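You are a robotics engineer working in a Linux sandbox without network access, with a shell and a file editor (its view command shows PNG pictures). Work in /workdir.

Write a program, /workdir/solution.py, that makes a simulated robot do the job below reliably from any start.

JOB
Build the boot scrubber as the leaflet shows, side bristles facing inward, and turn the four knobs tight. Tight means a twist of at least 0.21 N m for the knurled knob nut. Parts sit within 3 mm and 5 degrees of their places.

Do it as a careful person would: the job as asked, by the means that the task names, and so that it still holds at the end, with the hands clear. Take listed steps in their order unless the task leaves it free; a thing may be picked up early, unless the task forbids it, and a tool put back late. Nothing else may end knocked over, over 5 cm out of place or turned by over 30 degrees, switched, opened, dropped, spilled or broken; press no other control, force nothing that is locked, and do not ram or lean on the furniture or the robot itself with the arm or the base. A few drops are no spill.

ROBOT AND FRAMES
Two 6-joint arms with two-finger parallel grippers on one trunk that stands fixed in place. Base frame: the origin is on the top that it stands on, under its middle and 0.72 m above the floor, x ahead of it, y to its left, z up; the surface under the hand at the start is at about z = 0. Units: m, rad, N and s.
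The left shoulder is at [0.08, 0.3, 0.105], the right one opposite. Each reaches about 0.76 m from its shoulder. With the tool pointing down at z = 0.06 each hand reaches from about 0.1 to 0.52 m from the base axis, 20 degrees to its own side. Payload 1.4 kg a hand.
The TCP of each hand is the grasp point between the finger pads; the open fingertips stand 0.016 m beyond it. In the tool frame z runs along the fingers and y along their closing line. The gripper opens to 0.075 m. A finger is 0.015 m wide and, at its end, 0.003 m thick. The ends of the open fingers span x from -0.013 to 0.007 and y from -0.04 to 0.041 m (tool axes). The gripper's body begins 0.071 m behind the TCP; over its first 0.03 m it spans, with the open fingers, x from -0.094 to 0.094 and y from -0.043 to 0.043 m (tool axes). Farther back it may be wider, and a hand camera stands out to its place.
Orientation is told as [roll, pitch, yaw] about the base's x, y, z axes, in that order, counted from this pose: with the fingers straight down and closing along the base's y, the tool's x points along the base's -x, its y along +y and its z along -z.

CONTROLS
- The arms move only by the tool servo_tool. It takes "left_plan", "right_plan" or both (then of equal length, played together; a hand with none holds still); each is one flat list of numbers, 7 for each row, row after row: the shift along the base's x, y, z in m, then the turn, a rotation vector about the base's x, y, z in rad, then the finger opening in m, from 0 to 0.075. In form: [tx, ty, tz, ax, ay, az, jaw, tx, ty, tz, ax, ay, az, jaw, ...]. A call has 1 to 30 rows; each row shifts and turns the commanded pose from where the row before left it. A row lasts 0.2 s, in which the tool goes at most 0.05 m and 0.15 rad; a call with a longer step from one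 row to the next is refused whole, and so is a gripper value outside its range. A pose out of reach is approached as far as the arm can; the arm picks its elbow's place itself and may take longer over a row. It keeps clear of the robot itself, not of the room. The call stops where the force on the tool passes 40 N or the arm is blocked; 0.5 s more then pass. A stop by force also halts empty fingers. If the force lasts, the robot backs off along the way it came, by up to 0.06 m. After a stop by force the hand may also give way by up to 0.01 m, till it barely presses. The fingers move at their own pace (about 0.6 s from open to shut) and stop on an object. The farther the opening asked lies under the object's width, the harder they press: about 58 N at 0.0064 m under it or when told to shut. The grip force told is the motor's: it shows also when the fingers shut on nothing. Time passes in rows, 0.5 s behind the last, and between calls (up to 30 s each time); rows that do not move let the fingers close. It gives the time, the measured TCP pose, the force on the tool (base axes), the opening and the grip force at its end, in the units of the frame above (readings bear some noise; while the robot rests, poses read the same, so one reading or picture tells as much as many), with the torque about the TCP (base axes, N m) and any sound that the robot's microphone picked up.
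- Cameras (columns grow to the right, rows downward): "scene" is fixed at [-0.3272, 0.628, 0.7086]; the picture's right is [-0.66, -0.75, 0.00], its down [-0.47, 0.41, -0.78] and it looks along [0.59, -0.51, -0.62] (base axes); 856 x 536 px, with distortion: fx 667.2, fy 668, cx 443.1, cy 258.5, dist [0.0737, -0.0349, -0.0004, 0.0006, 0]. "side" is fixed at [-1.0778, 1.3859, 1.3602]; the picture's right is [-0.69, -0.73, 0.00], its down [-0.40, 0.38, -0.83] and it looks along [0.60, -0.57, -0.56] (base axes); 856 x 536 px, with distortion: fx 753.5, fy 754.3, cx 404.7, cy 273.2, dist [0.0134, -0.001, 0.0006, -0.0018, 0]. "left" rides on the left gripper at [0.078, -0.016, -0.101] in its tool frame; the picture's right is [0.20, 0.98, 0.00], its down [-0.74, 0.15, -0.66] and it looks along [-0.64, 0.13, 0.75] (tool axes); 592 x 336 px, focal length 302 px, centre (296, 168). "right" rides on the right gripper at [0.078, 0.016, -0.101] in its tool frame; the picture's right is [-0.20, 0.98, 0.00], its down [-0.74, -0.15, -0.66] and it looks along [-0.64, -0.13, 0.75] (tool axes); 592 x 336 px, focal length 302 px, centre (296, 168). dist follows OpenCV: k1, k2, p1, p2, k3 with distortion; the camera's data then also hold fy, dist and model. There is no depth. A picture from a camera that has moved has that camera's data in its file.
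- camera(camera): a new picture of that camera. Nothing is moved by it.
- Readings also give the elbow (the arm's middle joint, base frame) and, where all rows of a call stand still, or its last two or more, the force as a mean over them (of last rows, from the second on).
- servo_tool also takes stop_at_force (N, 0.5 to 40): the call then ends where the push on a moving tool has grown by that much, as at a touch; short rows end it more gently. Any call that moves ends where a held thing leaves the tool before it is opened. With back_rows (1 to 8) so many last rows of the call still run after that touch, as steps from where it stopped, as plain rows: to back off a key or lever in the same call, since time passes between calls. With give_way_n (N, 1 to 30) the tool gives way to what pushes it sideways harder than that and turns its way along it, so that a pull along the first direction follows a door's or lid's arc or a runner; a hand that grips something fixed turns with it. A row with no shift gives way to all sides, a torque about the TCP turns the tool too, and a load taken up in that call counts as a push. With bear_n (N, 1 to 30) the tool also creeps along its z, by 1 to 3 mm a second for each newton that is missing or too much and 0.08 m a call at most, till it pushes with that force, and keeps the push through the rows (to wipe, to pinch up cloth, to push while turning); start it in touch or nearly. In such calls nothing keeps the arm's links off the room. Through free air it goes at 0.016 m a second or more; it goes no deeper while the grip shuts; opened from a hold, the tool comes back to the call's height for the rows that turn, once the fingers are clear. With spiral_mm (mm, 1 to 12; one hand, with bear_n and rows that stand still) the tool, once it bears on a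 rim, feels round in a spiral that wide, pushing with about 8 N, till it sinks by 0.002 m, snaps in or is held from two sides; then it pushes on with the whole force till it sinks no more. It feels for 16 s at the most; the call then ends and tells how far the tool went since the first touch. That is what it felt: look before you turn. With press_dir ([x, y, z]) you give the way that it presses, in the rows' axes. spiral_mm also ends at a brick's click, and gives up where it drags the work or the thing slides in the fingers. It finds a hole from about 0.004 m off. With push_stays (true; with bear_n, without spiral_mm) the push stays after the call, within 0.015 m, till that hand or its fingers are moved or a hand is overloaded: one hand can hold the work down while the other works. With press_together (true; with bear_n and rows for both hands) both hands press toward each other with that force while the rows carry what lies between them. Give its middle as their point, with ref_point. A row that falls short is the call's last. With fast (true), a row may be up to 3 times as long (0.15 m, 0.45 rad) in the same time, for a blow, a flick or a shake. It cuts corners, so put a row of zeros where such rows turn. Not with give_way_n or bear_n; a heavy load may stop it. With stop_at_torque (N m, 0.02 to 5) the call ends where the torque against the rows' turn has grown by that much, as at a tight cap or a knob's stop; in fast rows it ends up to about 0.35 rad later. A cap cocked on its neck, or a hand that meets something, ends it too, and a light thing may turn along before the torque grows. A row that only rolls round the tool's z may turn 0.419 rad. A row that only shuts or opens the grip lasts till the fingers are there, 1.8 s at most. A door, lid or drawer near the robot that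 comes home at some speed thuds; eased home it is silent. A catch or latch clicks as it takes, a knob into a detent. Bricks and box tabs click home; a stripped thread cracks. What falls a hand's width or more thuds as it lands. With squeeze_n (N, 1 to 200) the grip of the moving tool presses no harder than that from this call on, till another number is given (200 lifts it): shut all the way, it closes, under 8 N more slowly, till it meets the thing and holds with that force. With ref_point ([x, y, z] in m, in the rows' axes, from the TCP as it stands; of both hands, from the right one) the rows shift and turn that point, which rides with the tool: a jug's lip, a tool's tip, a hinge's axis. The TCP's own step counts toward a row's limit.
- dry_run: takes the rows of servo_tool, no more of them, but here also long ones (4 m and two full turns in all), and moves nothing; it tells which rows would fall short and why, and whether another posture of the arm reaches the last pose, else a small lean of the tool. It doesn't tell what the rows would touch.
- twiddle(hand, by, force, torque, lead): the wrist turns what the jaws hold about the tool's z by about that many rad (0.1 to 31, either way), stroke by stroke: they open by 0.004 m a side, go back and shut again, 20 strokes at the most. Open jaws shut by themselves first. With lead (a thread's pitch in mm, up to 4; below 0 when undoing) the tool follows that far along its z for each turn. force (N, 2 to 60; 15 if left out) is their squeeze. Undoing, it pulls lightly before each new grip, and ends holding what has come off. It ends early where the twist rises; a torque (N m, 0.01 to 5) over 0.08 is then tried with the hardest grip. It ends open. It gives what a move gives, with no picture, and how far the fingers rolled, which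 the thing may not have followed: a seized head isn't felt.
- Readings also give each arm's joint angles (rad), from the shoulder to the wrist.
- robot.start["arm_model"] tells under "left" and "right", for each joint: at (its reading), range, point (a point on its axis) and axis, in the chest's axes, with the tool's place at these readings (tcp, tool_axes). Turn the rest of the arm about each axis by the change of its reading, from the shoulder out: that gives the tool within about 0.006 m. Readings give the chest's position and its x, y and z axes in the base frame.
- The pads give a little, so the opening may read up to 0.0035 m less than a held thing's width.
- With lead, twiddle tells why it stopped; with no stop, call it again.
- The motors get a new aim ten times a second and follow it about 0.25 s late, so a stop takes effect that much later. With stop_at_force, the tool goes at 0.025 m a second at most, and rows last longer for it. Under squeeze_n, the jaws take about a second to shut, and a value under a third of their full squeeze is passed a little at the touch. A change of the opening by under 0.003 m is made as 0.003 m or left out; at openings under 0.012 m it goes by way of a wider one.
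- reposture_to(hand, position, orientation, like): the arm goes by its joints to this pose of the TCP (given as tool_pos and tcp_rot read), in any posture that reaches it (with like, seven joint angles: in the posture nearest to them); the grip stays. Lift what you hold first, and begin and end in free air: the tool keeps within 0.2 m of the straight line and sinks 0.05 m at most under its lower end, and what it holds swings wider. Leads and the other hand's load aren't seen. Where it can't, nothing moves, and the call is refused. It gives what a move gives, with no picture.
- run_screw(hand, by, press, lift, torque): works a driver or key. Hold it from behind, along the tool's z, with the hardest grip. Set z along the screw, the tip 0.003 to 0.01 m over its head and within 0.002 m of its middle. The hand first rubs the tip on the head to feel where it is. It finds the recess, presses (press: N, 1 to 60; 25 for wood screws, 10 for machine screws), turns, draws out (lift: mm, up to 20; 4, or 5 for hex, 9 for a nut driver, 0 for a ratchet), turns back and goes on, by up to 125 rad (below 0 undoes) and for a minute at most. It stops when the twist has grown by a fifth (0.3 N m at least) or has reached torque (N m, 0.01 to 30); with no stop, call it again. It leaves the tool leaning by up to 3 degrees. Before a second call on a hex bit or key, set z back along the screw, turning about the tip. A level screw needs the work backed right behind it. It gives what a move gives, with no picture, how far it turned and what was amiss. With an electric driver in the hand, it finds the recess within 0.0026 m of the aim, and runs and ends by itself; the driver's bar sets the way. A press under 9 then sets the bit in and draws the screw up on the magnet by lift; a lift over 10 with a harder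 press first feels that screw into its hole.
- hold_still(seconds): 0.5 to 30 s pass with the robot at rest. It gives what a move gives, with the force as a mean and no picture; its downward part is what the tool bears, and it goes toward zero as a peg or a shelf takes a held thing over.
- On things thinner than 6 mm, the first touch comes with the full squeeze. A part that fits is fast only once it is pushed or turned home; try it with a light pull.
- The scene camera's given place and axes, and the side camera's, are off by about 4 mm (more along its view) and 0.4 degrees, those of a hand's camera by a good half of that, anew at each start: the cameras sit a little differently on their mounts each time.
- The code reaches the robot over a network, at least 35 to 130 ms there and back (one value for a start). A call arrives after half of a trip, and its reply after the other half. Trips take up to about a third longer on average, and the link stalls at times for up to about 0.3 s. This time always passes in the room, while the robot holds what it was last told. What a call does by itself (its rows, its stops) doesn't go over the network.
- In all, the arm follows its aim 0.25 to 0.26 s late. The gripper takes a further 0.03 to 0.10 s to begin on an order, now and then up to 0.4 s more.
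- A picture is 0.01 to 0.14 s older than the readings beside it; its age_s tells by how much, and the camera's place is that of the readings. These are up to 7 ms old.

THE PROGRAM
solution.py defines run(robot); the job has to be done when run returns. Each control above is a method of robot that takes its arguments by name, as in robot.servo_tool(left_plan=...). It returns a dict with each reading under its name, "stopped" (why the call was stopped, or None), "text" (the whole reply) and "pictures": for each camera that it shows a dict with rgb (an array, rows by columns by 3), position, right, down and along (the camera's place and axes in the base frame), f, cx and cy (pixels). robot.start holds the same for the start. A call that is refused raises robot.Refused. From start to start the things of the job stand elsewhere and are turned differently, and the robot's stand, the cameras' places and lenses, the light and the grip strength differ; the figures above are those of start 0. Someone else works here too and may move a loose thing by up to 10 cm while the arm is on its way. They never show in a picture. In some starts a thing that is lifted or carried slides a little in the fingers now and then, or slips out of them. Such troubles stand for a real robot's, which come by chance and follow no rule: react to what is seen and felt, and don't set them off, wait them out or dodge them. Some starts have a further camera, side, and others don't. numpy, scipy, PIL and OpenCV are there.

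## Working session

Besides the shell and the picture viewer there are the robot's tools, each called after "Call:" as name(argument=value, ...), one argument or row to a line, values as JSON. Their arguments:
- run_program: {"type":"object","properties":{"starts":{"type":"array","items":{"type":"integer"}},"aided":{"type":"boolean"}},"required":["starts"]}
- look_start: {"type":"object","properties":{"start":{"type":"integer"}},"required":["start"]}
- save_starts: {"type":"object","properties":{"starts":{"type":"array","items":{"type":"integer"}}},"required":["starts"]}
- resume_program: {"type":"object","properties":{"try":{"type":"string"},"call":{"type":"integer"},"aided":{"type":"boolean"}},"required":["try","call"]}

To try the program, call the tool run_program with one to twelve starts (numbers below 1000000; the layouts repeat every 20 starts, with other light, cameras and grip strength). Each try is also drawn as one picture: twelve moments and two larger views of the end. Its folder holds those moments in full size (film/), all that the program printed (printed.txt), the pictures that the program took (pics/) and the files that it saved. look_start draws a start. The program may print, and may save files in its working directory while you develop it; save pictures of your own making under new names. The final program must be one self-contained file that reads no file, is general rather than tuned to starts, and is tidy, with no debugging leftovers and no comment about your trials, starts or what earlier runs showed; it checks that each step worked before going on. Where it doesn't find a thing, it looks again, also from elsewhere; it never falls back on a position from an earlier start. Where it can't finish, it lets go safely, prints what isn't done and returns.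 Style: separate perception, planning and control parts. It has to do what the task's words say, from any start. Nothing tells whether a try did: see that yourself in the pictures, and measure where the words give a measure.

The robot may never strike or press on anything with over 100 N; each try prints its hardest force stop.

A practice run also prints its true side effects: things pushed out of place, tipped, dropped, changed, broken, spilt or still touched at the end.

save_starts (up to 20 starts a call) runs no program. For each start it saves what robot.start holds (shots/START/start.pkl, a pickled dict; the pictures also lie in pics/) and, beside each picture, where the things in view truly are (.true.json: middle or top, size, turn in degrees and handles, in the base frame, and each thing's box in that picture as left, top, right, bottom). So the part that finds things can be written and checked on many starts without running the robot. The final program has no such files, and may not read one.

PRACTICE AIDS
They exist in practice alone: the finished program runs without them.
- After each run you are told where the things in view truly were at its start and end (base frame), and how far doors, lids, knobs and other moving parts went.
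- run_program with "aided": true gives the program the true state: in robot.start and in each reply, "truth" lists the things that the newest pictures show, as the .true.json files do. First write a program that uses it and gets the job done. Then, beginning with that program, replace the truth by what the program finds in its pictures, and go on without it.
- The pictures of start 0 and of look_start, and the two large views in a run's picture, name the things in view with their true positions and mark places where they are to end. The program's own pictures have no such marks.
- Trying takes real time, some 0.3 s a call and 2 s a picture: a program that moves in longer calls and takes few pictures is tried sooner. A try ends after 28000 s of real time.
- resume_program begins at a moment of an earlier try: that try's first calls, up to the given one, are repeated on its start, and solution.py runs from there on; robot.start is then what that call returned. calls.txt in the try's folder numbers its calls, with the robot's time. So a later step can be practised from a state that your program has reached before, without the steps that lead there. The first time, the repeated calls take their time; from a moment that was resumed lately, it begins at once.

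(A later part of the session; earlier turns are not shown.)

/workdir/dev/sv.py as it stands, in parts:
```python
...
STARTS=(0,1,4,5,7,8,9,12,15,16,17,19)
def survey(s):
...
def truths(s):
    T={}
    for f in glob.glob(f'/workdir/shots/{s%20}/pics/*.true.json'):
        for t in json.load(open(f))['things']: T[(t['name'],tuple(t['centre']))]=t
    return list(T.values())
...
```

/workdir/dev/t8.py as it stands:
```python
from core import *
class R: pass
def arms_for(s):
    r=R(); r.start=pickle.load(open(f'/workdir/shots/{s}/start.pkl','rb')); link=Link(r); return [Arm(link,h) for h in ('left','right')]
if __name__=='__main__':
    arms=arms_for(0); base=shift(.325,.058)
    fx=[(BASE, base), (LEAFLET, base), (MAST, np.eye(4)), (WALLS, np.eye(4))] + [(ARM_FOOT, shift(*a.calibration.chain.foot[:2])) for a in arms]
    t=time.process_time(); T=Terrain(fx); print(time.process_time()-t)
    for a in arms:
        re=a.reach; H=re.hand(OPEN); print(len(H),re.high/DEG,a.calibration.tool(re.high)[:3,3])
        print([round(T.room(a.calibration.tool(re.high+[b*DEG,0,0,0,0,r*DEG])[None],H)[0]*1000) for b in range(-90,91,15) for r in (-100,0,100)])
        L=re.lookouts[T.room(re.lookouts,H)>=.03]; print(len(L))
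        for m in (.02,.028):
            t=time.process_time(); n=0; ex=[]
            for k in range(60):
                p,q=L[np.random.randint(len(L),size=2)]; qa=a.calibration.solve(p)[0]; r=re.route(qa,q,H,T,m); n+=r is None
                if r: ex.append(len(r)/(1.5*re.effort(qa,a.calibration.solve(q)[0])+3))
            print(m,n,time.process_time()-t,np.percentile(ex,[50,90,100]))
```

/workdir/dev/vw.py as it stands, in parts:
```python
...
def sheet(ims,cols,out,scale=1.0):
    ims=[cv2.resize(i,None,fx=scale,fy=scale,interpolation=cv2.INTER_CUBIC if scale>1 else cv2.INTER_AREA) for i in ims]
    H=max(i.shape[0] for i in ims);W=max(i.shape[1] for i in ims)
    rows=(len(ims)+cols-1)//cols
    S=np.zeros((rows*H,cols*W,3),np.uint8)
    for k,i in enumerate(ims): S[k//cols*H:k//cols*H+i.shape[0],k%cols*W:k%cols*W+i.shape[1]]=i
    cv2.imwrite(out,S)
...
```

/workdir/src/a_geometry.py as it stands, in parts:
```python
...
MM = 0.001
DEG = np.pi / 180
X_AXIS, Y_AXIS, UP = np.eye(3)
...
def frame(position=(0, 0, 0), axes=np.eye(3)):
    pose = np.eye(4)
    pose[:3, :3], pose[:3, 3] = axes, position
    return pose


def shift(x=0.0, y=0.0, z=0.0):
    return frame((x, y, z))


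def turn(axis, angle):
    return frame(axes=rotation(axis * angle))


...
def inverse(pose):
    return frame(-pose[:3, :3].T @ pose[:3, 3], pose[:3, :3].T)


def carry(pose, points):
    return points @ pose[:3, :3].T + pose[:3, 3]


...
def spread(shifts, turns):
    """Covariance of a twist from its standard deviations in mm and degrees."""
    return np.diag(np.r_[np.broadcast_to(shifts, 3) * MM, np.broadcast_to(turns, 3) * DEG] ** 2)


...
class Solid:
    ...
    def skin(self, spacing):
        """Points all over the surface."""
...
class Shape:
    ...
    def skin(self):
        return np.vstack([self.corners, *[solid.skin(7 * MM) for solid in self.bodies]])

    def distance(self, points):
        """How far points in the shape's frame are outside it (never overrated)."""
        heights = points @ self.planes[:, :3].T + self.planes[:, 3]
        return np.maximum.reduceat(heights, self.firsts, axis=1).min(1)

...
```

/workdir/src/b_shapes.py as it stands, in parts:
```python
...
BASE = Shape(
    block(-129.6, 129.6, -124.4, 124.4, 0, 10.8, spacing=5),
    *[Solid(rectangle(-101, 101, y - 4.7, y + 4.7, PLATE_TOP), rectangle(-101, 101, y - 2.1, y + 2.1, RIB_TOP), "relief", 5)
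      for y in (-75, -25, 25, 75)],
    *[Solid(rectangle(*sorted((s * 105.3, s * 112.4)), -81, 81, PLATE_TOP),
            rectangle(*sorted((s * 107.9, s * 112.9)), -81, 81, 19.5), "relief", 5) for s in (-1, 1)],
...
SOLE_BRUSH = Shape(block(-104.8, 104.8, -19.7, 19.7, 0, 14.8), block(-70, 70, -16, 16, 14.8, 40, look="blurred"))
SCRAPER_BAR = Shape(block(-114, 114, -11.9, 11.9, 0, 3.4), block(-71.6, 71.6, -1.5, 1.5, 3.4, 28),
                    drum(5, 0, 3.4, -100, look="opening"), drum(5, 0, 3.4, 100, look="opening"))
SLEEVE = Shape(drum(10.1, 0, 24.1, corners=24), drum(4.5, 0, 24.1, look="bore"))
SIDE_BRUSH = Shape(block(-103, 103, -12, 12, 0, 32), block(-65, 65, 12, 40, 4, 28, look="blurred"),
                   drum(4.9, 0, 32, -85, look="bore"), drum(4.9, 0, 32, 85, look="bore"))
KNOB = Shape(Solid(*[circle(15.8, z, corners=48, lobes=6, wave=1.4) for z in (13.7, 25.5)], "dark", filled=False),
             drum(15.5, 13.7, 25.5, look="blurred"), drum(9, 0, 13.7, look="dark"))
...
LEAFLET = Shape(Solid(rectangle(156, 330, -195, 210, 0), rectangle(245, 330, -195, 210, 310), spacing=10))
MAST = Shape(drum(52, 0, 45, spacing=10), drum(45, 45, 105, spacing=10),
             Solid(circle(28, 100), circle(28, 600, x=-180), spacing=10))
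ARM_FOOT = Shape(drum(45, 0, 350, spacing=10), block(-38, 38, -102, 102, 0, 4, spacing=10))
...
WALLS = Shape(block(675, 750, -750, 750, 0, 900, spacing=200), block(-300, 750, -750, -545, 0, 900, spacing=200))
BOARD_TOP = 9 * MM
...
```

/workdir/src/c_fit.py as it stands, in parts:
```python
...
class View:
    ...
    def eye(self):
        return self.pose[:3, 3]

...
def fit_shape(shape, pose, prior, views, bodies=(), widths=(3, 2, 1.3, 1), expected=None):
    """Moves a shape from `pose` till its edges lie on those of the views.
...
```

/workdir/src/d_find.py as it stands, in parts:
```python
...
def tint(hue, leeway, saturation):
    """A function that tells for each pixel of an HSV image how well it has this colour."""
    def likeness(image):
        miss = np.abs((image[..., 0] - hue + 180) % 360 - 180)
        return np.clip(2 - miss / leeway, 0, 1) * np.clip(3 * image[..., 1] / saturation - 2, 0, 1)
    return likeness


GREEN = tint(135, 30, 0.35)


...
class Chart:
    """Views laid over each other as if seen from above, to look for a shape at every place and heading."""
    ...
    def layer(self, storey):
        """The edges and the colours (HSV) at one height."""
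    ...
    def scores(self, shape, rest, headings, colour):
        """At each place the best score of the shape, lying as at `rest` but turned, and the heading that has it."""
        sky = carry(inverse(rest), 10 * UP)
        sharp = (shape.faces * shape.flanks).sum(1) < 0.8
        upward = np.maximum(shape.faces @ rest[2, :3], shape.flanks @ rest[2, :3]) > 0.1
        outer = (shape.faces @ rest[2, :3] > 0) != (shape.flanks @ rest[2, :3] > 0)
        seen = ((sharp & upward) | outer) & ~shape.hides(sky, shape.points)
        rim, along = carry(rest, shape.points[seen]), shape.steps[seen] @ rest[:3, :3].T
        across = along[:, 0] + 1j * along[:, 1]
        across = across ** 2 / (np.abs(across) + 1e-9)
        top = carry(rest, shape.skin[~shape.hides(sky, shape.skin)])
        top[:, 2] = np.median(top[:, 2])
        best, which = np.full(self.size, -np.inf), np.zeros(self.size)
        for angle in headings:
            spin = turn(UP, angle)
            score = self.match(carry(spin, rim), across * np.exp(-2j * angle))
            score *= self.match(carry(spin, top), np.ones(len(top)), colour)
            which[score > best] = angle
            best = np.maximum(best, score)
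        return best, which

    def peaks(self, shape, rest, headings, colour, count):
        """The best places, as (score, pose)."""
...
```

View /workdir/v/a.png

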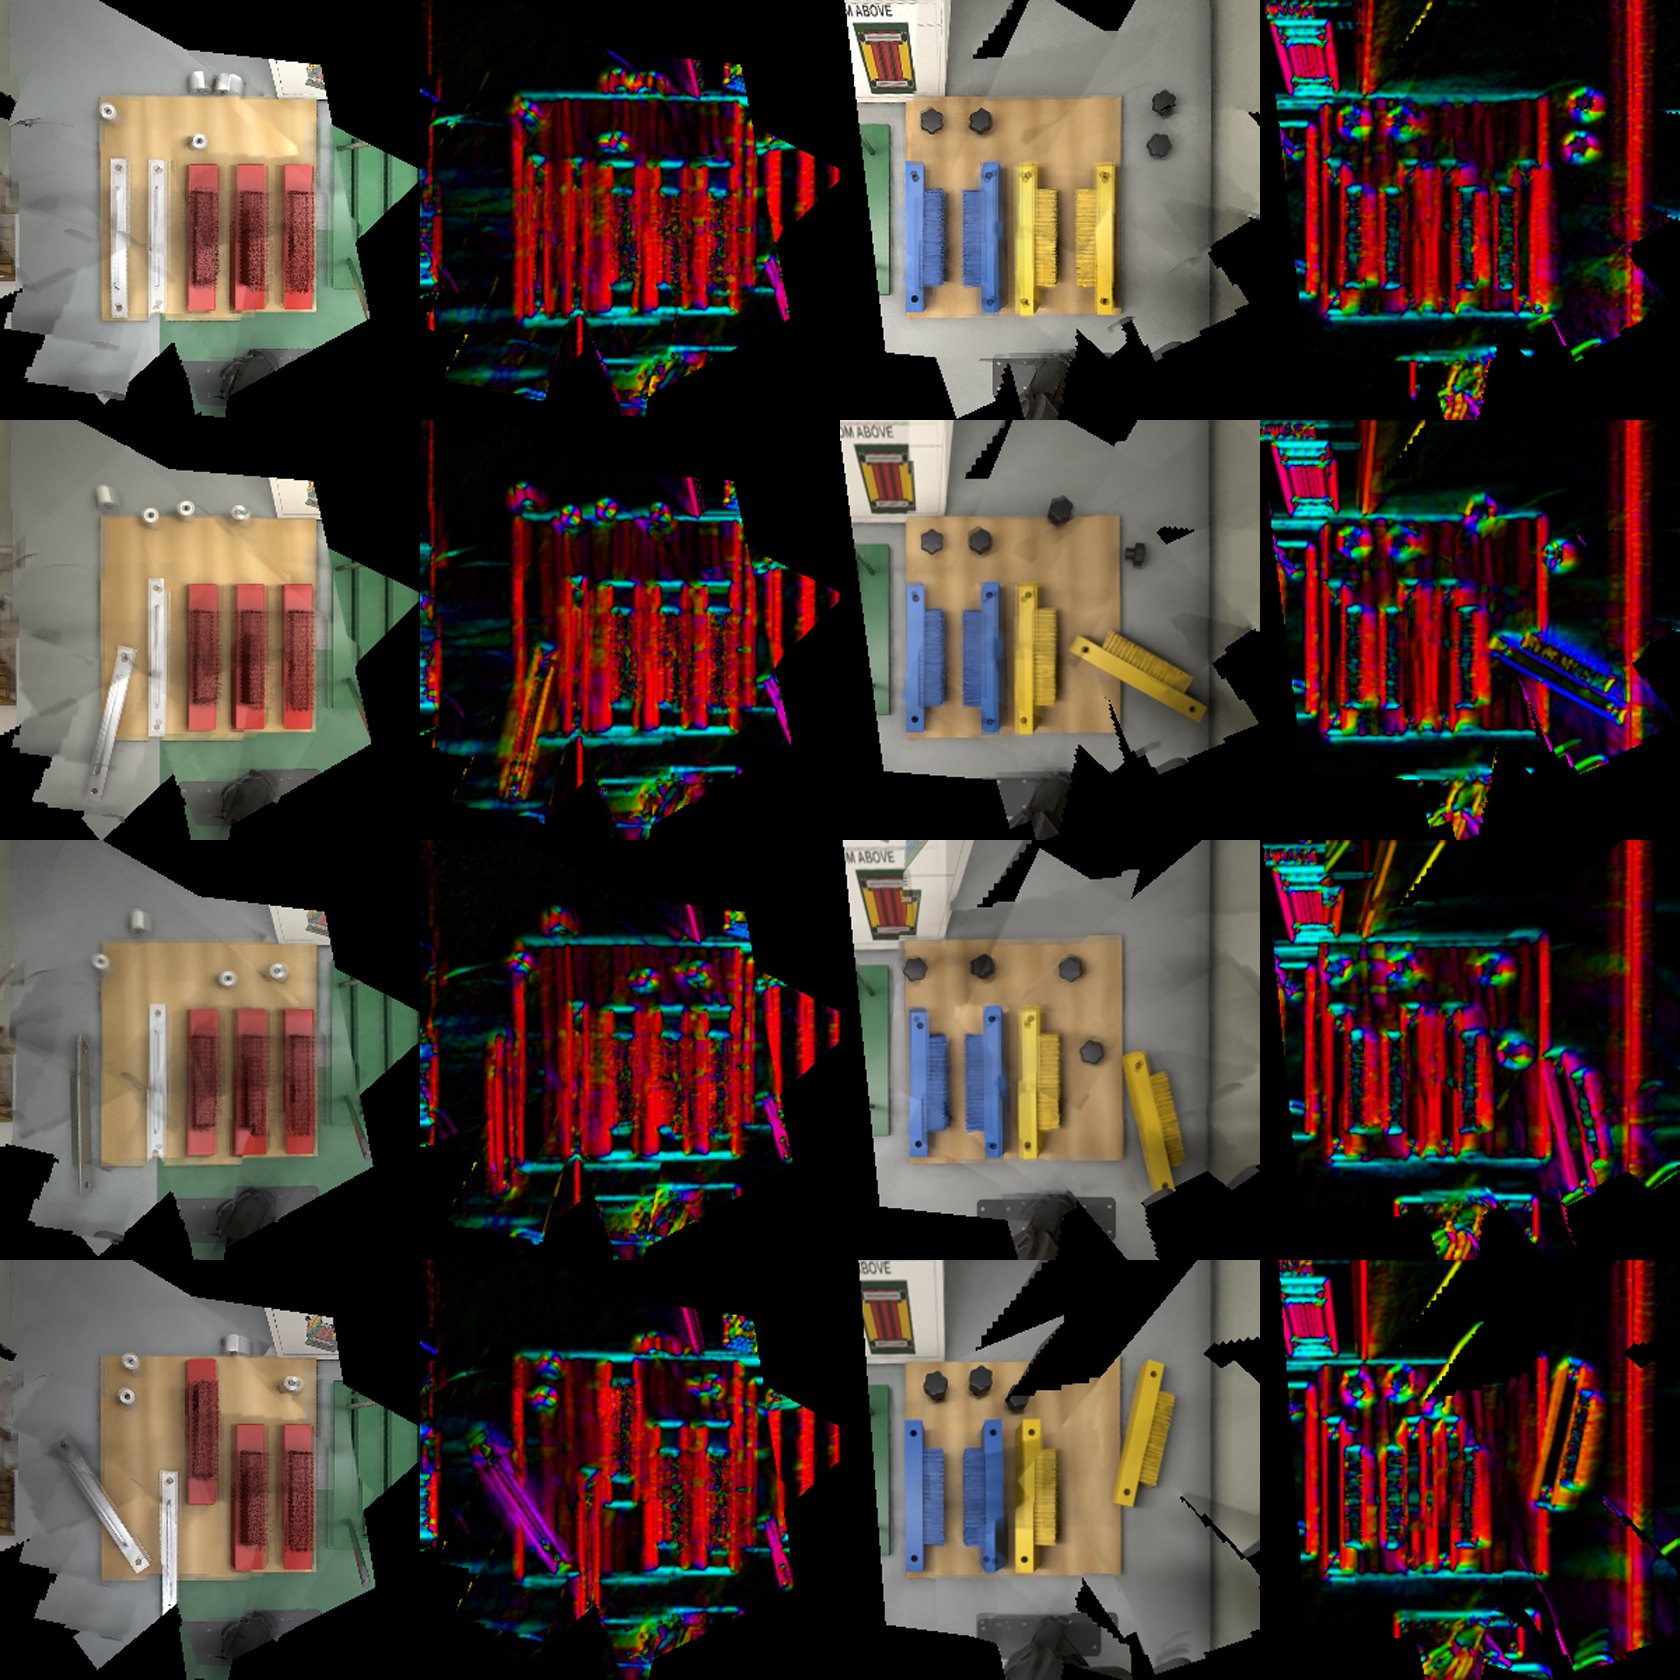

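```bash
cd /workdir/dev; python - <<'E'
from sv import *
ims=[]
for s in STARTS:
    B,V=survey(s)
    Chart.CELL=1*MM
    ch=Chart(V['right'],np.array([[0.25,-.56],[.57,-0.06]]))
    e,c=ch.layer(6); rgb=cv2.cvtColor(c,cv2.COLOR_HSV2BGR).clip(0,255); rgb=(255*(rgb/255)**.7).astype(np.uint8)[::-1,::-1].copy(); cv2.putText(rgb,str(s),(5,20),0,.7,(0,255,255),2); ims.append(rgb)
sheet(ims,4,'/workdir/v/a.png',.9)
E
```

```text
(no output)
```

View /workdir/v/a.png

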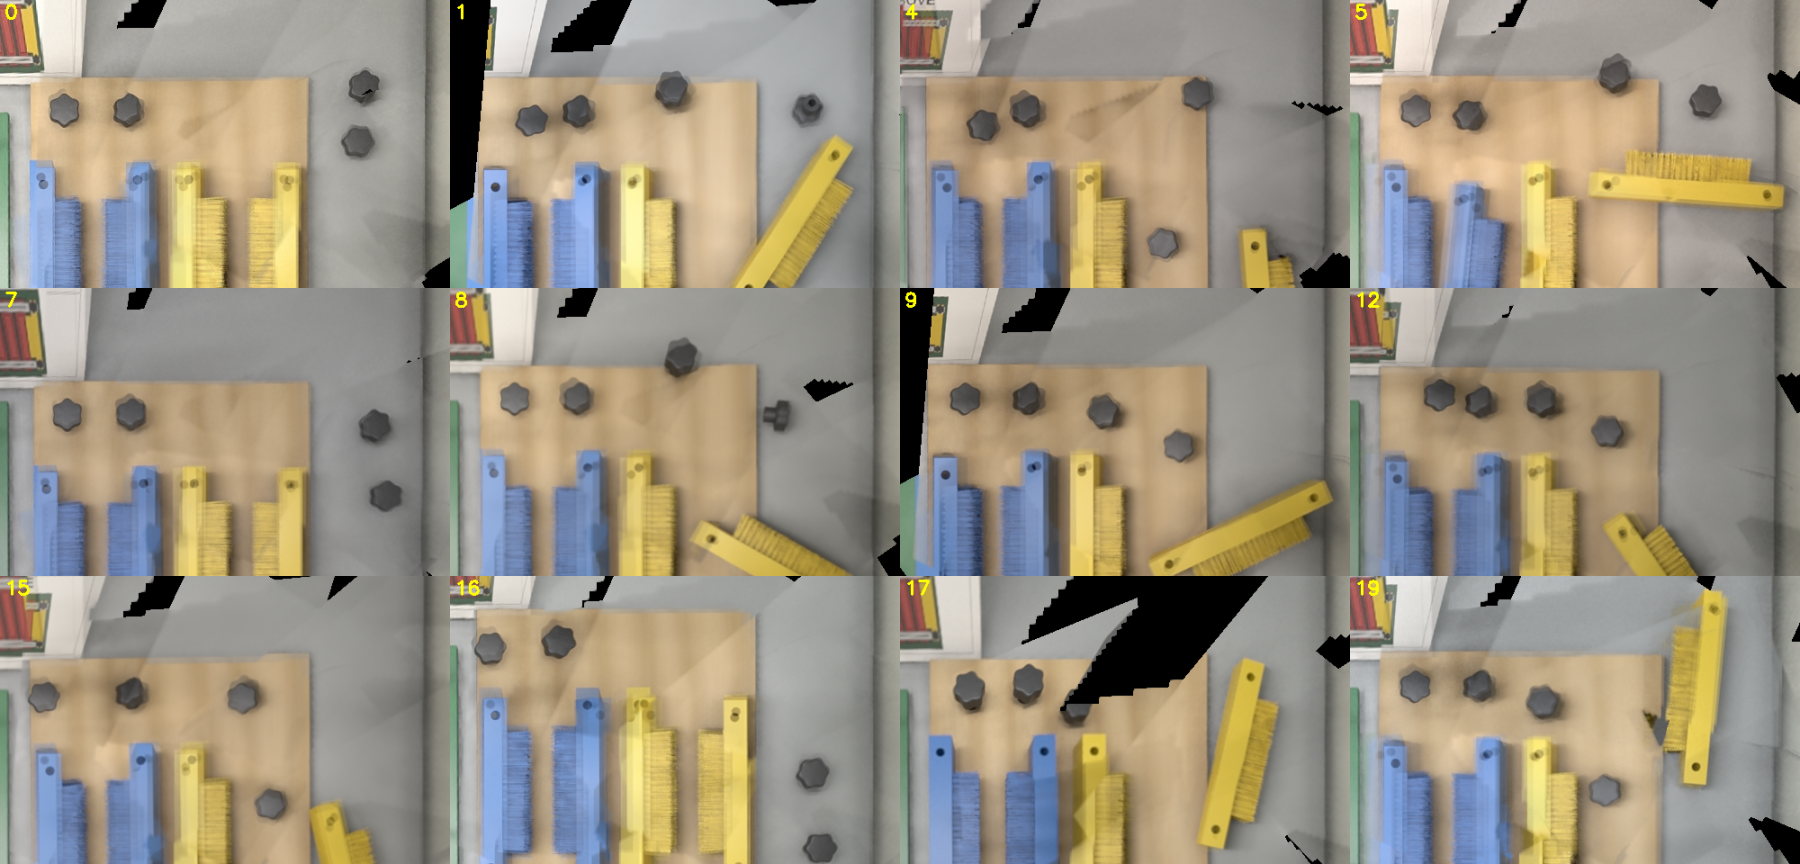

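```bash
cd /workdir/dev; python - <<'E'
from sv import *
for s in STARTS:
    B,V=survey(s); o={}
    ch={'left':Chart(V['left'],np.array([[0.02,0.06],[.62,.66]])),'right':Chart(V['right'],np.array([[0.02,-.6],[.62,0]]))}
    def at(p,st):
        c=ch['left' if p[1]>0 else 'right']; i,j=np.round((np.array(p[:2])-c.grid[0,0])/c.CELL).astype(int); h=c.layer(st)[1]; v=np.median(h[i-2:i+3,j-2:j+3].reshape(-1,3),0); return f"{(v[0]+60)%360-60:4.0f} {v[1]:.2f} {v[2]/np.median(h[...,2][h[...,2]>1]):.2f}"
    for t in truths(s):
        n=t['name'].split()[0]; c=np.array(t['centre'])
        if n=='scrubber' or n in o: continue
        o[n]=at(c+([.08,0,0] if n=='red' else [0,.014,0] if n in('blue','yellow') else 0),8)
    o['wood']=at([B[0,3]+.11,-.27],2); o['table']=at([.3,.58],0)
    print(s,' | '.join(f'{k[:3]} {v}' for k,v in o.items()))
E
```

```text
0 red    2 0.49 1.46 | scr   36 0.01 1.47 | spa   88 0.01 1.57 | blu  219 0.44 1.52 | yel   53 0.55 1.64 | knu   37 0.04 0.56 | woo   35 0.46 1.21 | tab  119 0.03 0.93
1 red    2 0.57 1.47 | scr   20 0.01 1.79 | spa   28 0.09 1.12 | blu  218 0.60 1.50 | yel   56 0.44 1.66 | knu  230 0.05 0.35 | woo   34 0.39 1.28 | tab   34 0.03 0.98
4 red   -1 0.52 1.33 | scr  205 0.03 1.75 | spa  157 0.02 1.23 | blu  221 0.48 1.50 | yel   45 0.67 1.76 | knu  -22 0.06 0.36 | woo   32 0.47 1.24 | tab  199 0.07 0.94
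5 red    1 0.52 1.40 | scr  -26 0.02 1.38 | spa   30 0.04 1.10 | blu  220 0.47 1.53 | yel   44 0.78 1.63 | knu   11 0.08 0.57 | woo   31 0.46 1.44 | tab   30 0.02 0.98
7 red   -2 0.48 1.29 | scr  220 0.08 1.46 | spa  211 0.03 1.21 | blu  220 0.50 1.58 | yel   46 0.63 1.96 | knu  265 0.03 0.59 | woo   33 0.43 1.32 | tab  208 0.09 1.01
8 red    4 0.52 1.59 | scr   39 0.03 1.51 | spa   47 0.10 1.32 | blu  219 0.45 1.59 | yel   46 0.64 1.73 | knu   26 0.03 0.64 | woo   34 0.46 1.28 | tab   59 0.06 0.97
9 red    4 0.55 1.56 | scr   27 0.06 1.71 | spa   34 0.15 1.05 | blu  218 0.57 1.45 | yel   45 0.64 1.87 | knu   17 0.06 0.38 | woo   32 0.31 0.76 | tab   36 0.10 0.99
12 red    1 0.51 1.40 | scr  261 0.01 1.57 | spa   38 0.04 1.51 | blu  219 0.52 1.47 | yel   46 0.69 1.75 | knu   57 0.03 0.38 | woo   32 0.44 0.50 | tab  164 0.02 0.99
15 red    2 0.47 1.39 | scr  205 0.01 1.39 | spa   52 0.04 1.70 | blu  219 0.48 1.56 | yel   47 0.59 1.71 | knu  -22 0.02 0.56 | woo   34 0.43 1.37 | tab  121 0.03 0.93
16 red    2 0.60 1.52 | scr  240 0.02 1.51 | spa   38 0.03 0.96 | blu  219 0.52 1.56 | yel   51 0.54 1.76 | knu  251 0.01 0.54 | woo   36 0.43 1.27 | tab  132 0.01 1.02
17 red    0 0.49 1.48 | scr  232 0.01 1.82 | spa   40 0.01 1.30 | blu  220 0.43 1.48 | yel   47 0.78 1.31 | knu  262 0.01 0.46 | woo  286 0.02 0.36 | tab  202 0.03 0.86
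19 red    1 0.50 1.39 | scr  234 0.02 1.64 | spa   43 0.02 1.55 | blu  219 0.54 1.57 | yel   48 0.74 1.47 | knu  222 0.06 0.52 | woo   31 0.06 0.47 | tab  202 0.05 0.98
```

```bash
cd /workdir; python - <<'E'
p='src/d_find.py'; s=open(p).read()
s=s.replace('''GREEN = tint(135, 30, 0.35)
''','''def grey(image):
    return np.clip(2 - image[..., 1] / 0.17, 0, 1)


def black(image):
    brightness = image[..., 2]
    return grey(image) * np.clip(3.2 - 3.2 * brightness / np.median(brightness[brightness > 1]), 0, 1)


GREEN, RED, BLUE, YELLOW = tint(135, 30, 0.35), tint(0, 13, 0.35), tint(219, 20, 0.35), tint(55, 10, 0.42)
''')
s+='''def spot(kind, chart, bodies, count):
    """Fits of things of a kind, the most convincing first, that stand clear of the bodies and of each other."""
    candidates = []
    for rest, headings in kind.rests:
        for floor in (0, BOARD_TOP):
            candidates += chart.peaks(kind.shape, shift(z=floor) @ rest, headings, kind.colour, 4 * count + 8)
    candidates = [(score, pose) for score, pose in sorted(candidates, key=lambda pair: -pair[0])
                  if score > 0.02 and not overlaps(kind.shape, pose, bodies)]
    fits, tried = [], []
    for score, pose in candidates:
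        rivals = sum(overlaps(kind.shape, pose, [(kind.shape, other)]) for other in tried)
        if rivals < kind.tries and len(tried) < kind.tries * (count + 2):
            tried.append(pose)
            fit = fit_shape(kind.shape, pose, spread(4, 6), chart.views, bodies, widths=(4, 3, 2, 1.5, 1.3))
            fit.score = score
            fits.append(fit)
    found = []
    for fit in sorted(fits, key=lambda fit: -fit.support):
        if not overlaps(kind.shape, fit.pose, [*bodies, *[(kind.shape, other.pose) for other in found]]):
            found.append(fit)
    return found


'''
open(p,'w').write(s)
p='src/b_shapes.py'; s=open(p).read()
s+='''def overlaps(shape, pose, bodies):
    """Whether a good part of a shape lies inside any of the (shape, pose) pairs."""
    points = carry(pose, shape.skin[::5])
    return any((other.distance(carry(inverse(place), points)) < 2 * MM).mean() > 0.15 for other, place in bodies)


'''
open(p,'w').write(s)
E
cat > src/d_kit.py <<'E'
# =============================================================================
# The kinds of parts: how they lie, and how they can be held
# =============================================================================

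@dataclass(eq=False)
class Kind:
    name: str
    shape: Shape
    colour: callable
    rests: list             # (pose on a level top, headings to search) for each way to lie
    tries: int = 2


def lying(shape, axis, degrees):
    """The pose of a shape that is tipped about an axis and put with its middle over the origin."""
    tipped = turn(axis, degrees * DEG)
    return frame(-np.r_[carry(tipped, shape.middle)[:2], carry(tipped, shape.corners)[:, 2].min()]) @ tipped


def headings(period, step):
    return np.arange(0, period, step) * DEG


SOLE = Kind("red sole brush", SOLE_BRUSH, RED, [(np.eye(4), headings(180, 3))])
BAR = Kind("scraper bar", SCRAPER_BAR, grey, [(np.eye(4), headings(180, 2)), (lying(SCRAPER_BAR, X_AXIS, 113), headings(360, 3))], 3)
SPACER = Kind("sleeve", SLEEVE, grey, [(np.eye(4), [0]), (lying(SLEEVE, Y_AXIS, 90), headings(180, 15))], 3)
BLUE_SIDE, YELLOW_SIDE = (Kind(f"{name} side brush", SIDE_BRUSH, colour, [(np.eye(4), headings(360, 3))])
                          for name, colour in (("blue", BLUE), ("yellow", YELLOW)))
NUT = Kind("knob", KNOB, black, [(np.eye(4), headings(60, 15)), (lying(KNOB, Y_AXIS, 180), headings(60, 15)),
                                 (lying(KNOB, Y_AXIS, 90) @ turn(UP, 30 * DEG), headings(360, 20))], 5)


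E
cat > dev/t10.py <<'E'
from sv import *
names={SOLE:'red',BAR:'scraper',SPACER:'spacer',BLUE_SIDE:'blue',YELLOW_SIDE:'yellow',NUT:'knurled'}
for s in [int(x) for x in sys.argv[1:]] or STARTS:
    B,V=survey(s); TR=truths(s); t0=time.process_time(); print('---',s)
    fx=[(BASE,B),(LEAFLET,B),(MAST,np.eye(4)),(WALLS,np.eye(4)),(ARM_FOOT,shift(.06,.3)),(ARM_FOOT,shift(.06,-.3))]
    for side,kinds in (('left',((SOLE,3),(BAR,2),(SPACER,4))),('right',((BLUE_SIDE,2),(YELLOW_SIDE,2),(NUT,4)))):
        ch=Chart(V[side],np.array([[0.02,0.06],[.62,.66]]) if side=='left' else np.array([[0.02,-.6],[.62,0]]))
        for k,n in kinds:
            F=spot(k,ch,fx,n); o=[]
            for i,f in enumerate(F[:n+1]):
                c=carry(f.pose,k.shape.middle); d=min(np.linalg.norm(c-t['centre']) for t in TR if t['name'].startswith(names[k]))
                tilt=np.arccos(np.clip(f.pose[2,2],-1,1))/DEG
                o.append(('|| ' if i==n else '')+f"{f.score:.2f}/{f.support:.2f}/{f.amount:.0f} "+(f"e{d/MM:.0f}" if d<.012 else f"({c[0]/MM:.0f},{c[1]/MM:.0f},{c[2]/MM:.0f})")+(f" t{tilt:.0f}" if tilt>3 else ''))
            fx+=[(k.shape,f.pose) for f in F[:n]]
            print(' ',names[k][:3],' , '.join(o))
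    print('  cpu',round(time.process_time()-t0,1))
E
cd dev; export OMP_NUM_THREADS=1 OPENBLAS_NUM_THREADS=1; (python t10.py 0 1 4 5 7 8 > /tmp/a.txt &  python t10.py 9 12 15 16 17 19 > /tmp/b.txt; wait); cat /tmp/a.txt /tmp/b.txt
```

```text
--- 0
  red 0.70/0.81/406 e2 , 0.60/0.68/446 e1 , 0.62/0.67/432 e1 , || 0.13/0.39/220 (191,318,29) t4
  scr 0.41/0.63/318 (339,193,-0) t105 , 0.55/0.57/652 e2 , || 0.53/0.57/667 e1
  spa 0.50/0.72/79 e2 t90 , 0.51/0.70/76 e2 t89 , 0.27/0.50/33 (303,197,19) t90 , 0.27/0.42/20 (100,244,21) t94 , || 0.29/0.33/45 (363,434,12) t90
  blu 0.57/0.85/295 e1 , 0.55/0.70/648 e1
  yel 0.52/0.74/660 e1 , 0.56/0.66/343 e2 , || 0.04/0.26/117 (176,-323,27) t11
  knu 0.24/0.31/46 (409,-457,23) t91 , 0.24/0.28/18 e8 t95 , 0.25/0.19/15 (495,-525,25) t90 , 0.29/0.18/8 (199,-527,16) t89 , || 0.25/0.17/14 (543,-526,15) t89
  cpu 19.6
--- 1
  red 0.45/0.73/478 e1 , 0.68/0.71/485 e1 , 0.65/0.64/384 e1 , || 0.16/0.40/213 (192,318,29) t4
  scr 0.62/0.62/728 e2 , 0.54/0.54/668 e2 t7 , || 0.46/0.42/399 (280,507,9) t109
  spa 0.30/0.47/18 (300,197,10) t91 , 0.29/0.38/24 (150,419,11) t90 , 0.21/0.33/21 (176,492,11) t3 , 0.26/0.32/50 e7 t96 , || 0.31/0.29/21 (468,197,13) t89
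  blu 0.46/0.79/239 e2 , 0.49/0.70/715 e1 , || 0.10/0.64/714 (279,-256,24)
  yel 0.57/0.76/572 e2 t4 , 0.64/0.72/727 e1
  knu 0.23/0.26/12 (96,-351,25) t5 , 0.28/0.17/16 (589,-527,17) t86 , 0.27/0.15/15 (358,-528,16) t90 , 0.27/0.13/17 (548,-525,15) t89 , || 0.26/0.13/13 (272,-526,16) t90
  cpu 21.7
--- 4
  red 0.69/0.75/355 e2 , 0.61/0.63/388 e1 , 0.61/0.60/358 e2 , || 0.19/0.49/189 (367,287,21) t4
  scr 0.47/0.52/448 e5 t7 , 0.50/0.51/564 e2 t3 , || 0.43/0.35/213 (188,530,8) t114
  spa 0.48/0.57/69 e5 t89 , 0.34/0.55/28 (301,197,17) t92 , 0.26/0.35/12 (345,197,10) t91 , 0.29/0.31/39 e4 t94 , || 0.26/0.26/19 (99,248,21) t90
  blu 0.56/0.86/359 e1 , 0.54/0.84/692 e1 , || 0.09/0.68/584 (279,-256,25)
  yel 0.48/0.87/407 e3 , 0.54/0.80/629 e1 , || 0.03/0.14/64 (344,-487,26) t9
  knu 0.25/0.31/30 (463,-390,25) t93 , 0.26/0.16/12 (185,-524,15) t92 , 0.28/0.15/12 (603,-522,23) t89 , 0.26/0.15/13 (561,-526,16) t90 , || 0.28/0.15/6 (471,-524,16) t88
  cpu 20.2
--- 5
  red 0.59/0.80/560 e2 , 0.66/0.78/480 e2 , 0.72/0.77/469 e2 , || 0.15/0.37/199 (193,317,32)
  scr 0.57/0.67/702 e3 , 0.57/0.65/703 e1 , || 0.47/0.36/297 (280,506,10) t112
  spa 0.26/0.57/15 (240,656,22) t86 , 0.27/0.56/27 (274,197,14) t91 , 0.33/0.49/30 (302,196,12) t90 , 0.26/0.43/19 (102,243,23) t88 , || 0.28/0.40/19 (150,419,13) t89
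  blu 0.45/0.84/656 e1 , 0.49/0.80/463 e1 , || 0.07/0.38/116 (331,-75,22) t4
  yel 0.39/0.89/579 e1 , 0.38/0.85/501 e2 t4
  knu 0.24/0.28/23 e3 t95 , 0.22/0.23/7 (170,-529,21) , 0.20/0.23/20 (376,-518,24) , 0.21/0.21/27 (447,-464,18) t87 , || 0.26/0.19/13 (307,-522,25) t88
  cpu 17.9
--- 7
  red 0.70/0.90/436 e2 , 0.65/0.85/546 e2 , 0.61/0.71/487 e2 , || 0.16/0.44/216 (247,399,17) t6
  scr 0.58/0.73/749 e2 , 0.58/0.69/787 e1 , || 0.57/0.40/349 (263,504,4) t111
  spa 0.55/0.70/73 e3 t89 , 0.24/0.45/18 (226,656,21) t82 , 0.24/0.43/21 (132,419,12) t89 , 0.25/0.36/18 (138,443,20) t83 , || 0.26/0.34/33 (452,193,13) t88
  blu 0.58/0.79/283 e2 , 0.54/0.65/538 e1 , || 0.09/0.45/402 (263,-258,28) t9
  yel 0.60/0.61/481 e1 , 0.54/0.58/321 e2 , || 0.04/0.19/88 (158,-323,18) t6
  knu 0.24/0.30/23 (335,-497,18) t8 , 0.24/0.17/13 (508,-525,14) t90 , 0.28/0.16/11 (467,-526,16) t87 , 0.26/0.15/18 (334,-521,17) t88 , || 0.27/0.13/9 (602,-529,16) t89
  cpu 21.0
--- 8
  red 0.67/0.90/430 e2 , 0.62/0.83/529 e3 , 0.62/0.72/498 e2 , || 0.13/0.37/210 (193,318,32)
  scr 0.45/0.69/557 e2 , 0.56/0.69/767 e1 , || 0.42/0.33/220 (338,194,21) t6
  spa 0.49/0.62/99 e3 t90 , 0.31/0.52/30 (302,197,12) t90 , 0.28/0.51/19 (224,654,22) t84 , 0.23/0.44/21 (151,445,11) t89 , || 0.32/0.28/37 (497,506,18) t90
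  blu 0.57/0.81/247 e2 t5 , 0.55/0.73/600 e1
  yel 0.55/0.72/293 e1 t4 , 0.62/0.65/560 e1
  knu 0.34/0.59/64 (428,-422,24) t89 , 0.26/0.25/20 (234,-511,24) t90 , 0.28/0.15/12 (453,-521,23) t91 , 0.29/0.14/10 (604,-520,25) t88 , || 0.28/0.12/11 (540,-520,24) t89
  cpu 17.9
--- 9
  red 0.54/0.82/639 e3 , 0.47/0.77/359 e4 , 0.66/0.75/468 e3 , || 0.11/0.39/195 (365,319,26) t3
  scr 0.61/0.73/647 e4 , 0.48/0.73/755 e4 t8 , || 0.42/0.34/311 (239,446,10) t4
  spa 0.25/0.59/29 (275,198,13) t93 , 0.38/0.54/22 (151,421,18) t89 , 0.26/0.51/33 (303,197,17) t90 , 0.25/0.39/12 (111,374,9) t89 , || 0.24/0.37/13 (93,390,20) t93
  blu 0.42/0.77/265 e1 , 0.49/0.74/762 e1
  yel 0.45/0.88/675 e1 t3 , 0.56/0.76/742 e1
  knu 0.20/0.31/70 (391,-370,25) t102 , 0.19/0.27/12 e7 t86 , 0.31/0.23/21 (312,-527,25) t90 , 0.19/0.21/11 (102,-351,26) , || 0.30/0.18/18 (602,-530,16) t84
  cpu 21.9
--- 12
  red 0.68/0.82/491 e2 , 0.56/0.70/403 e2 , 0.59/0.69/486 e3 , || 0.17/0.47/290 (365,286,22) t3
  scr 0.52/0.62/673 e4 , 0.40/0.48/253 (340,194,2) t109 , || 0.43/0.36/329 e8 t6
  spa 0.33/0.51/57 (332,515,21) t92 , 0.25/0.49/31 (304,197,18) t92 , 0.26/0.44/24 (187,537,11) t91 , 0.25/0.41/19 (152,420,12) t88 , || 0.33/0.40/46 (350,517,8) t92
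  blu 0.54/0.85/754 e1 , 0.46/0.80/464 e1 , || 0.09/0.77/610 (276,-257,26)
  yel 0.61/0.88/655 e1 , 0.50/0.77/340 e3 t7
  knu 0.25/0.35/11 (171,-483,25) t88 , 0.30/0.29/19 e3 t93 , 0.28/0.17/8 (297,-526,15) t89 , 0.23/0.17/7 (192,-532,23) , || 0.29/0.16/6 (557,-525,24) t89
  cpu 18.6
--- 15
  red 0.65/0.68/377 e7 , 0.60/0.52/373 e11 , 0.57/0.51/351 e11 t5 , || 0.17/0.39/228 (359,288,21) t4
  scr 0.55/0.53/357 e12 t112 , 0.53/0.51/610 e11 t4 , || 0.44/0.42/182 (309,208,7) t126
  spa 0.23/0.49/28 (305,196,10) t91 , 0.48/0.48/66 e5 t89 , 0.24/0.37/14 (194,661,21) t90 , 0.25/0.37/24 (301,660,21) t93 , || 0.26/0.37/21 (142,424,9) t90
  blu 0.54/0.87/597 e1 , 0.56/0.77/286 e1
  yel 0.41/0.82/332 e5 t7 , 0.52/0.80/599 e0
  knu 0.31/0.18/13 (602,-524,24) t90 , 0.26/0.11/12 (509,-527,15) t91 , 0.27/0.11/13 (545,-526,16) t89 , 0.25/0.11/5 (192,-500,19) , || 0.28/0.09/12 (413,-519,24) t90
  cpu 22.1
--- 16
  red 0.65/0.76/510 e4 , 0.62/0.71/361 e3 , 0.55/0.69/379 e4 , || 0.17/0.40/247 (326,402,20) t4
  scr 0.53/0.58/674 e5 , 0.53/0.55/722 e5 t6 , || 0.45/0.52/243 (362,194,6) t107
  spa 0.33/0.58/18 (232,67,21) t92 , 0.27/0.35/19 (480,197,23) t89 , 0.26/0.34/26 (195,444,2) t93 , 0.31/0.33/11 (99,248,22) t90 , || 0.27/0.33/17 (510,198,19) t91
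  blu 0.55/0.90/371 e1 , 0.45/0.87/519 e1 , || 0.06/0.54/396 (309,-256,26)
  yel 0.62/0.85/560 e2 , 0.64/0.81/455 e2 , || 0.02/0.00/0 (43,-52,16)
  knu 0.24/0.36/38 (268,-473,14) t95 , 0.24/0.30/17 e1 t88 , 0.29/0.17/15 (603,-523,24) t90 , 0.26/0.13/14 (574,-528,12) t92 , || 0.26/0.13/15 (520,-522,25) t88
  cpu 21.0
--- 17
  red 0.71/0.81/502 e1 , 0.67/0.80/498 e3 , 0.62/0.78/547 e2 , || 0.07/0.31/185 (377,272,28)
  scr 0.54/0.78/672 e2 , 0.58/0.75/561 e3 , || 0.40/0.40/294 (341,194,16) t8
  spa 0.45/0.72/87 e2 t90 , 0.26/0.55/26 (274,197,14) t93 , 0.25/0.54/14 (238,657,22) t85 , 0.31/0.47/28 (302,197,13) t90 , || 0.27/0.43/32 (150,392,13) t91
  blu 0.57/0.91/168 e1 , 0.62/0.84/474 e0 , || 0.09/0.70/510 (280,-256,25)
  yel 0.66/0.83/557 e1 , 0.52/0.73/438 e3 t8
  knu 0.25/0.14/5 (542,-529,16) t89 , 0.24/0.14/13 (423,-523,23) t89 , 0.23/0.12/23 (382,-527,15) t88 , 0.29/0.12/4 (604,-524,24) t90 , || 0.27/0.12/7 (268,-522,25) t89
  cpu 20.0
--- 19
  red 0.62/0.83/588 e3 , 0.71/0.78/470 e2 , 0.65/0.75/532 e3 t3 , || 0.14/0.35/204 (192,316,32)
  scr 0.58/0.66/771 e2 , 0.55/0.61/704 e4 , || 0.43/0.31/309 (326,484,5) t118
  spa 0.27/0.55/27 (274,197,14) t93 , 0.33/0.48/29 (301,196,12) t90 , 0.26/0.44/23 (150,418,12) t89 , 0.31/0.32/11 (206,654,22) t91 , || 0.24/0.29/19 (102,246,23) t90
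  blu 0.09/0.62/357 (280,-256,25) , 0.54/0.50/307 e3 , || 0.49/0.50/404 e2
  yel 0.45/0.34/149 e12 t7 , 0.11/0.15/103 (319,-308,19) t6 , || 0.03/0.13/71 (471,-369,22) t6
  knu 0.26/0.27/19 e3 t94 , 0.23/0.21/11 (77,-525,17) t89 , 0.27/0.17/14 (195,-525,25) t88 , 0.28/0.16/13 (171,-525,26) t90 , || 0.25/0.16/6 (574,-522,26) t88
  cpu 16.3
```

```bash
cd /workdir; python - <<'E'
p='src/d_find.py'; s=open(p).read()
s=s.replace("across = along[:, 0] + 1j * along[:, 1]","across = along[:, 0] - 1j * along[:, 1]")
s=s.replace("key=lambda fit: -fit.support)","key=lambda fit: -fit.support * fit.score)")
open(p,'w').write(s)
E
cd dev; grep -h sight ../runs/011_start15/notes.txt | head -8 | cut -c1-170;  grep -h sight ../runs/011_start19/notes.txt | tail -8 | cut -c1-170; sed -i 's/print(. .,names\[k\]\[:3\],. , ..join(o))/k in (BAR,SPACER,NUT) and print(" ",names[k][:3]," , ".join(o))/' t10.py; export OMP_NUM_THREADS=1 OPENBLAS_NUM_THREADS=1; (python t10.py 0 1 4 5 7 8 > /tmp/a.txt &  python t10.py 9 12 16 17 > /tmp/b.txt; wait); cat /tmp/a.txt /tmp/b.txt | grep -v cpu
```

```text
[   7    9.3] sight left 0 0.39 0.61 463 [ 1.461 -6.095 -4.58  -0.937  0.327  0.387] [28.886 26.469 12.978  2.568  3.368  2.809]
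[   9   15.9] sight left 1 0.35 0.9 497 [  5.016  22.132 -18.458   3.298   2.587  -0.847] [5.905 9.726 4.899 1.976 0.647 0.405]
[  12   23.7] sight left 2 0.28 0.93 463 [-2.652  4.742 -5.629  0.424  2.722  0.035] [1.278 2.627 2.682 0.273 0.413 0.196]
[  14   27.8] sight left 3 0.32 0.65 403 [  0.081 -11.512   5.969  -2.706   3.081  -0.194] [1.839 1.311 1.574 0.248 0.24  0.161]
[  16   31.9] sight left 4 0.33 0.89 502 [ 0.338 -1.03  -2.268 -1.184  1.26  -0.99 ] [1.065 1.067 0.889 0.171 0.145 0.167]
[  18   37.1] sight left 5 0.25 0.84 499 [ 6.017 -1.747 -0.193  1.055  1.553 -0.797] [0.993 0.968 0.502 0.154 0.132 0.159]
[  20   41.5] sight left 6 0.21 0.89 547 [-0.662 -1.444  0.024  0.688  0.319 -0.141] [1.016 1.115 0.566 0.161 0.146 0.167]
[  22   43.7] sight left 7 0.25 0.88 567 [-0.105  0.205 -1.48   0.26   0.726 -0.071] [0.977 1.022 0.683 0.133 0.139 0.161]
[  26   65.8] sight right 0 0.39 0.92 584 [ 5.619 -3.309 -7.468 -1.745  1.696 -4.108] [29.727 26.181 14.424  2.558  3.234  2.99 ]
[  28   73.3] sight right 1 0.28 0.89 507 [ 6.194  1.479  5.492  0.802 -0.122 -0.467] [6.877 8.144 5.702 1.916 0.717 0.4  ]
[  30   76.3] sight right 2 0.24 0.91 617 [ 2.506 -1.275 -0.316  0.241  0.419  0.156] [2.655 1.457 1.426 0.324 0.228 0.195]
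[  32   79.6] sight right 3 0.25 0.81 415 [-2.591  2.139  0.043 -0.431  0.237  0.006] [1.35  1.401 1.175 0.224 0.166 0.159]
[  35   88.6] sight right 4 0.3 0.94 440 [ 0.004 -0.261 -0.058 -0.227 -0.314 -0.039] [1.406 0.981 1.417 0.143 0.292 0.175]
[  37   91.5] sight right 5 0.22 0.84 550 [ 1.12   0.722  0.055 -0.052  0.243  0.029] [1.162 1.107 0.842 0.153 0.144 0.164]
[  39   93.8] sight right 6 0.18 0.88 497 [ 1.965 -0.714  1.447 -0.283  0.135 -0.25 ] [1.125 1.026 0.838 0.127 0.119 0.154]
[  41   96.5] sight right 7 0.34 0.83 291 [-0.546 -1.075 -1.147 -0.28   0.093 -0.075] [1.036 0.849 0.539 0.111 0.125 0.155]
--- 0
  scr 0.57/0.57/653 e1 , 0.57/0.57/667 e1 , || 0.52/0.42/381 (279,509,3) t110
  spa 0.67/0.82/100 e2 , 0.52/0.82/97 e1 , 0.51/0.70/76 e2 t89 , 0.50/0.72/79 e2 t90 , || 0.28/0.52/32 (301,197,12) t90
  knu 0.55/0.90/45 e0 , 0.60/0.69/41 (472,-463,20) , 0.60/0.69/72 (410,-456,21) t3 , 0.41/0.91/63 e1 , || 0.29/0.18/8 (199,-527,16) t89
--- 1
  scr 0.64/0.63/733 e2 , 0.57/0.54/668 e2 t7 , || 0.46/0.42/399 (280,507,9) t109
  spa 0.66/0.84/108 e1 , 0.61/0.68/74 e2 , 0.56/0.62/95 e3 , 0.62/0.50/86 e2 , || 0.45/0.33/20 (176,491,11) t3
  knu 0.50/0.93/29 e5 , 0.63/0.70/116 (453,-462,2) , 0.46/0.78/39 e1 , 0.50/0.62/60 (466,-307,21) t4 , || 0.28/0.17/16 (589,-527,17) t86
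--- 4
  scr 0.59/0.51/567 e2 , 0.49/0.51/443 e6 t7 , || 0.43/0.35/213 (188,530,8) t114
  spa 0.75/0.79/51 e1 , 0.62/0.66/98 e5 , 0.68/0.58/74 e4 , 0.48/0.57/69 e5 t89 , || 0.34/0.55/28 (301,197,17) t92
  knu 0.46/0.83/103 (299,-353,22) , 0.43/0.86/45 e1 , 0.34/0.91/67 e1 , 0.52/0.58/42 (463,-390,23) , || 0.26/0.16/12 (185,-524,15) t92
--- 5
  scr 0.59/0.67/699 e3 , 0.60/0.65/702 e1 , || 0.47/0.36/297 (280,506,10) t112
  spa 0.63/0.84/97 e3 , 0.59/0.84/97 e2 , 0.64/0.72/94 e3 , 0.60/0.75/83 e2 , || 0.33/0.49/30 (302,196,12) t90
  knu 0.59/0.91/94 (458,-456,14) , 0.49/0.90/52 e1 , 0.55/0.74/83 (483,-354,22) , 0.34/0.71/51 e1 t5 , || 0.31/0.22/8 (169,-524,26) t89
--- 7
  scr 0.61/0.73/749 e2 , 0.61/0.69/790 e1 , || 0.57/0.40/349 (263,504,4) t111
  spa 0.74/0.86/97 e2 , 0.66/0.91/111 e2 , 0.68/0.88/121 e2 , 0.58/0.69/72 e2 t88 , || 0.42/0.28/15 (163,430,13)
  knu 0.64/0.69/56 (339,-491,13) , 0.43/0.97/49 e1 , 0.57/0.61/64 (417,-477,15) , 0.42/0.65/56 e4 , || 0.28/0.16/11 (467,-526,16) t87
--- 8
  scr 0.59/0.69/767 e1 , 0.53/0.69/557 e2 , || 0.42/0.56/245 (312,193,0) t108
  spa 0.71/0.81/91 e2 , 0.64/0.82/98 e2 , 0.70/0.75/95 e2 , 0.49/0.62/99 e3 t90 , || 0.31/0.52/30 (302,197,12) t90
  knu 0.57/0.73/33 e4 , 0.55/0.76/57 (487,-315,24) t4 , 0.36/0.83/65 e2 , 0.37/0.57/63 (429,-422,20) t90 , || 0.28/0.15/12 (453,-521,23) t91
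--- 9
  scr 0.64/0.73/647 e4 , 0.49/0.73/755 e4 t8 , || 0.50/0.31/201 (280,416,4) t114
  spa 0.67/0.80/93 e3 , 0.63/0.81/95 e3 , 0.49/0.64/77 e1 , 0.41/0.63/121 e2 , || 0.38/0.54/22 (151,421,18) t89
  knu 0.46/0.93/29 e5 , 0.36/0.83/49 e2 , 0.39/0.76/123 (393,-371,22) , 0.27/0.69/101 (429,-288,21) , || 0.26/0.42/12 (229,-417,22) t3
--- 12
  scr 0.58/0.61/663 e3 , 0.40/0.48/253 (340,194,2) t109 , || 0.43/0.41/292 e3 t111
  spa 0.70/0.79/90 e3 , 0.65/0.72/102 e4 , 0.62/0.74/86 e3 , 0.55/0.84/106 e2 , || 0.33/0.51/57 (332,515,21) t92
  knu 0.50/0.88/44 e1 , 0.38/0.80/109 (408,-348,22) , 0.36/0.71/50 e1 , 0.35/0.67/84 (442,-274,22) t3 , || 0.28/0.17/8 (297,-526,15) t89
--- 16
  scr 0.56/0.58/674 e5 , 0.56/0.55/722 e5 t6 , || 0.46/0.52/243 (362,194,6) t107
  spa 0.73/0.79/45 e1 , 0.73/0.66/76 e3 , 0.65/0.69/41 e5 , 0.51/0.65/72 e3 , || 0.33/0.58/18 (232,67,21) t92
  knu 0.67/0.94/71 (267,-472,15) , 0.56/0.88/91 (350,-464,15) , 0.55/0.82/33 e2 , 0.43/0.86/52 e2 t4 , || 0.29/0.17/15 (603,-523,24) t90
--- 17
  scr 0.60/0.75/561 e3 , 0.58/0.78/672 e2 , || 0.45/0.37/224 (202,434,5) t116
  spa 0.65/0.84/106 e2 , 0.56/0.92/110 e2 , 0.57/0.82/103 e3 , 0.52/0.72/86 e2 t88 , || 0.31/0.47/28 (302,197,13) t90
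  knu 0.59/0.80/38 e6 , 0.48/0.81/61 e4 , 0.30/0.65/18 (428,-258,13) , 0.29/0.12/4 (604,-524,24) t90 , || 0.26/0.14/5 (562,-523,24) t90
```

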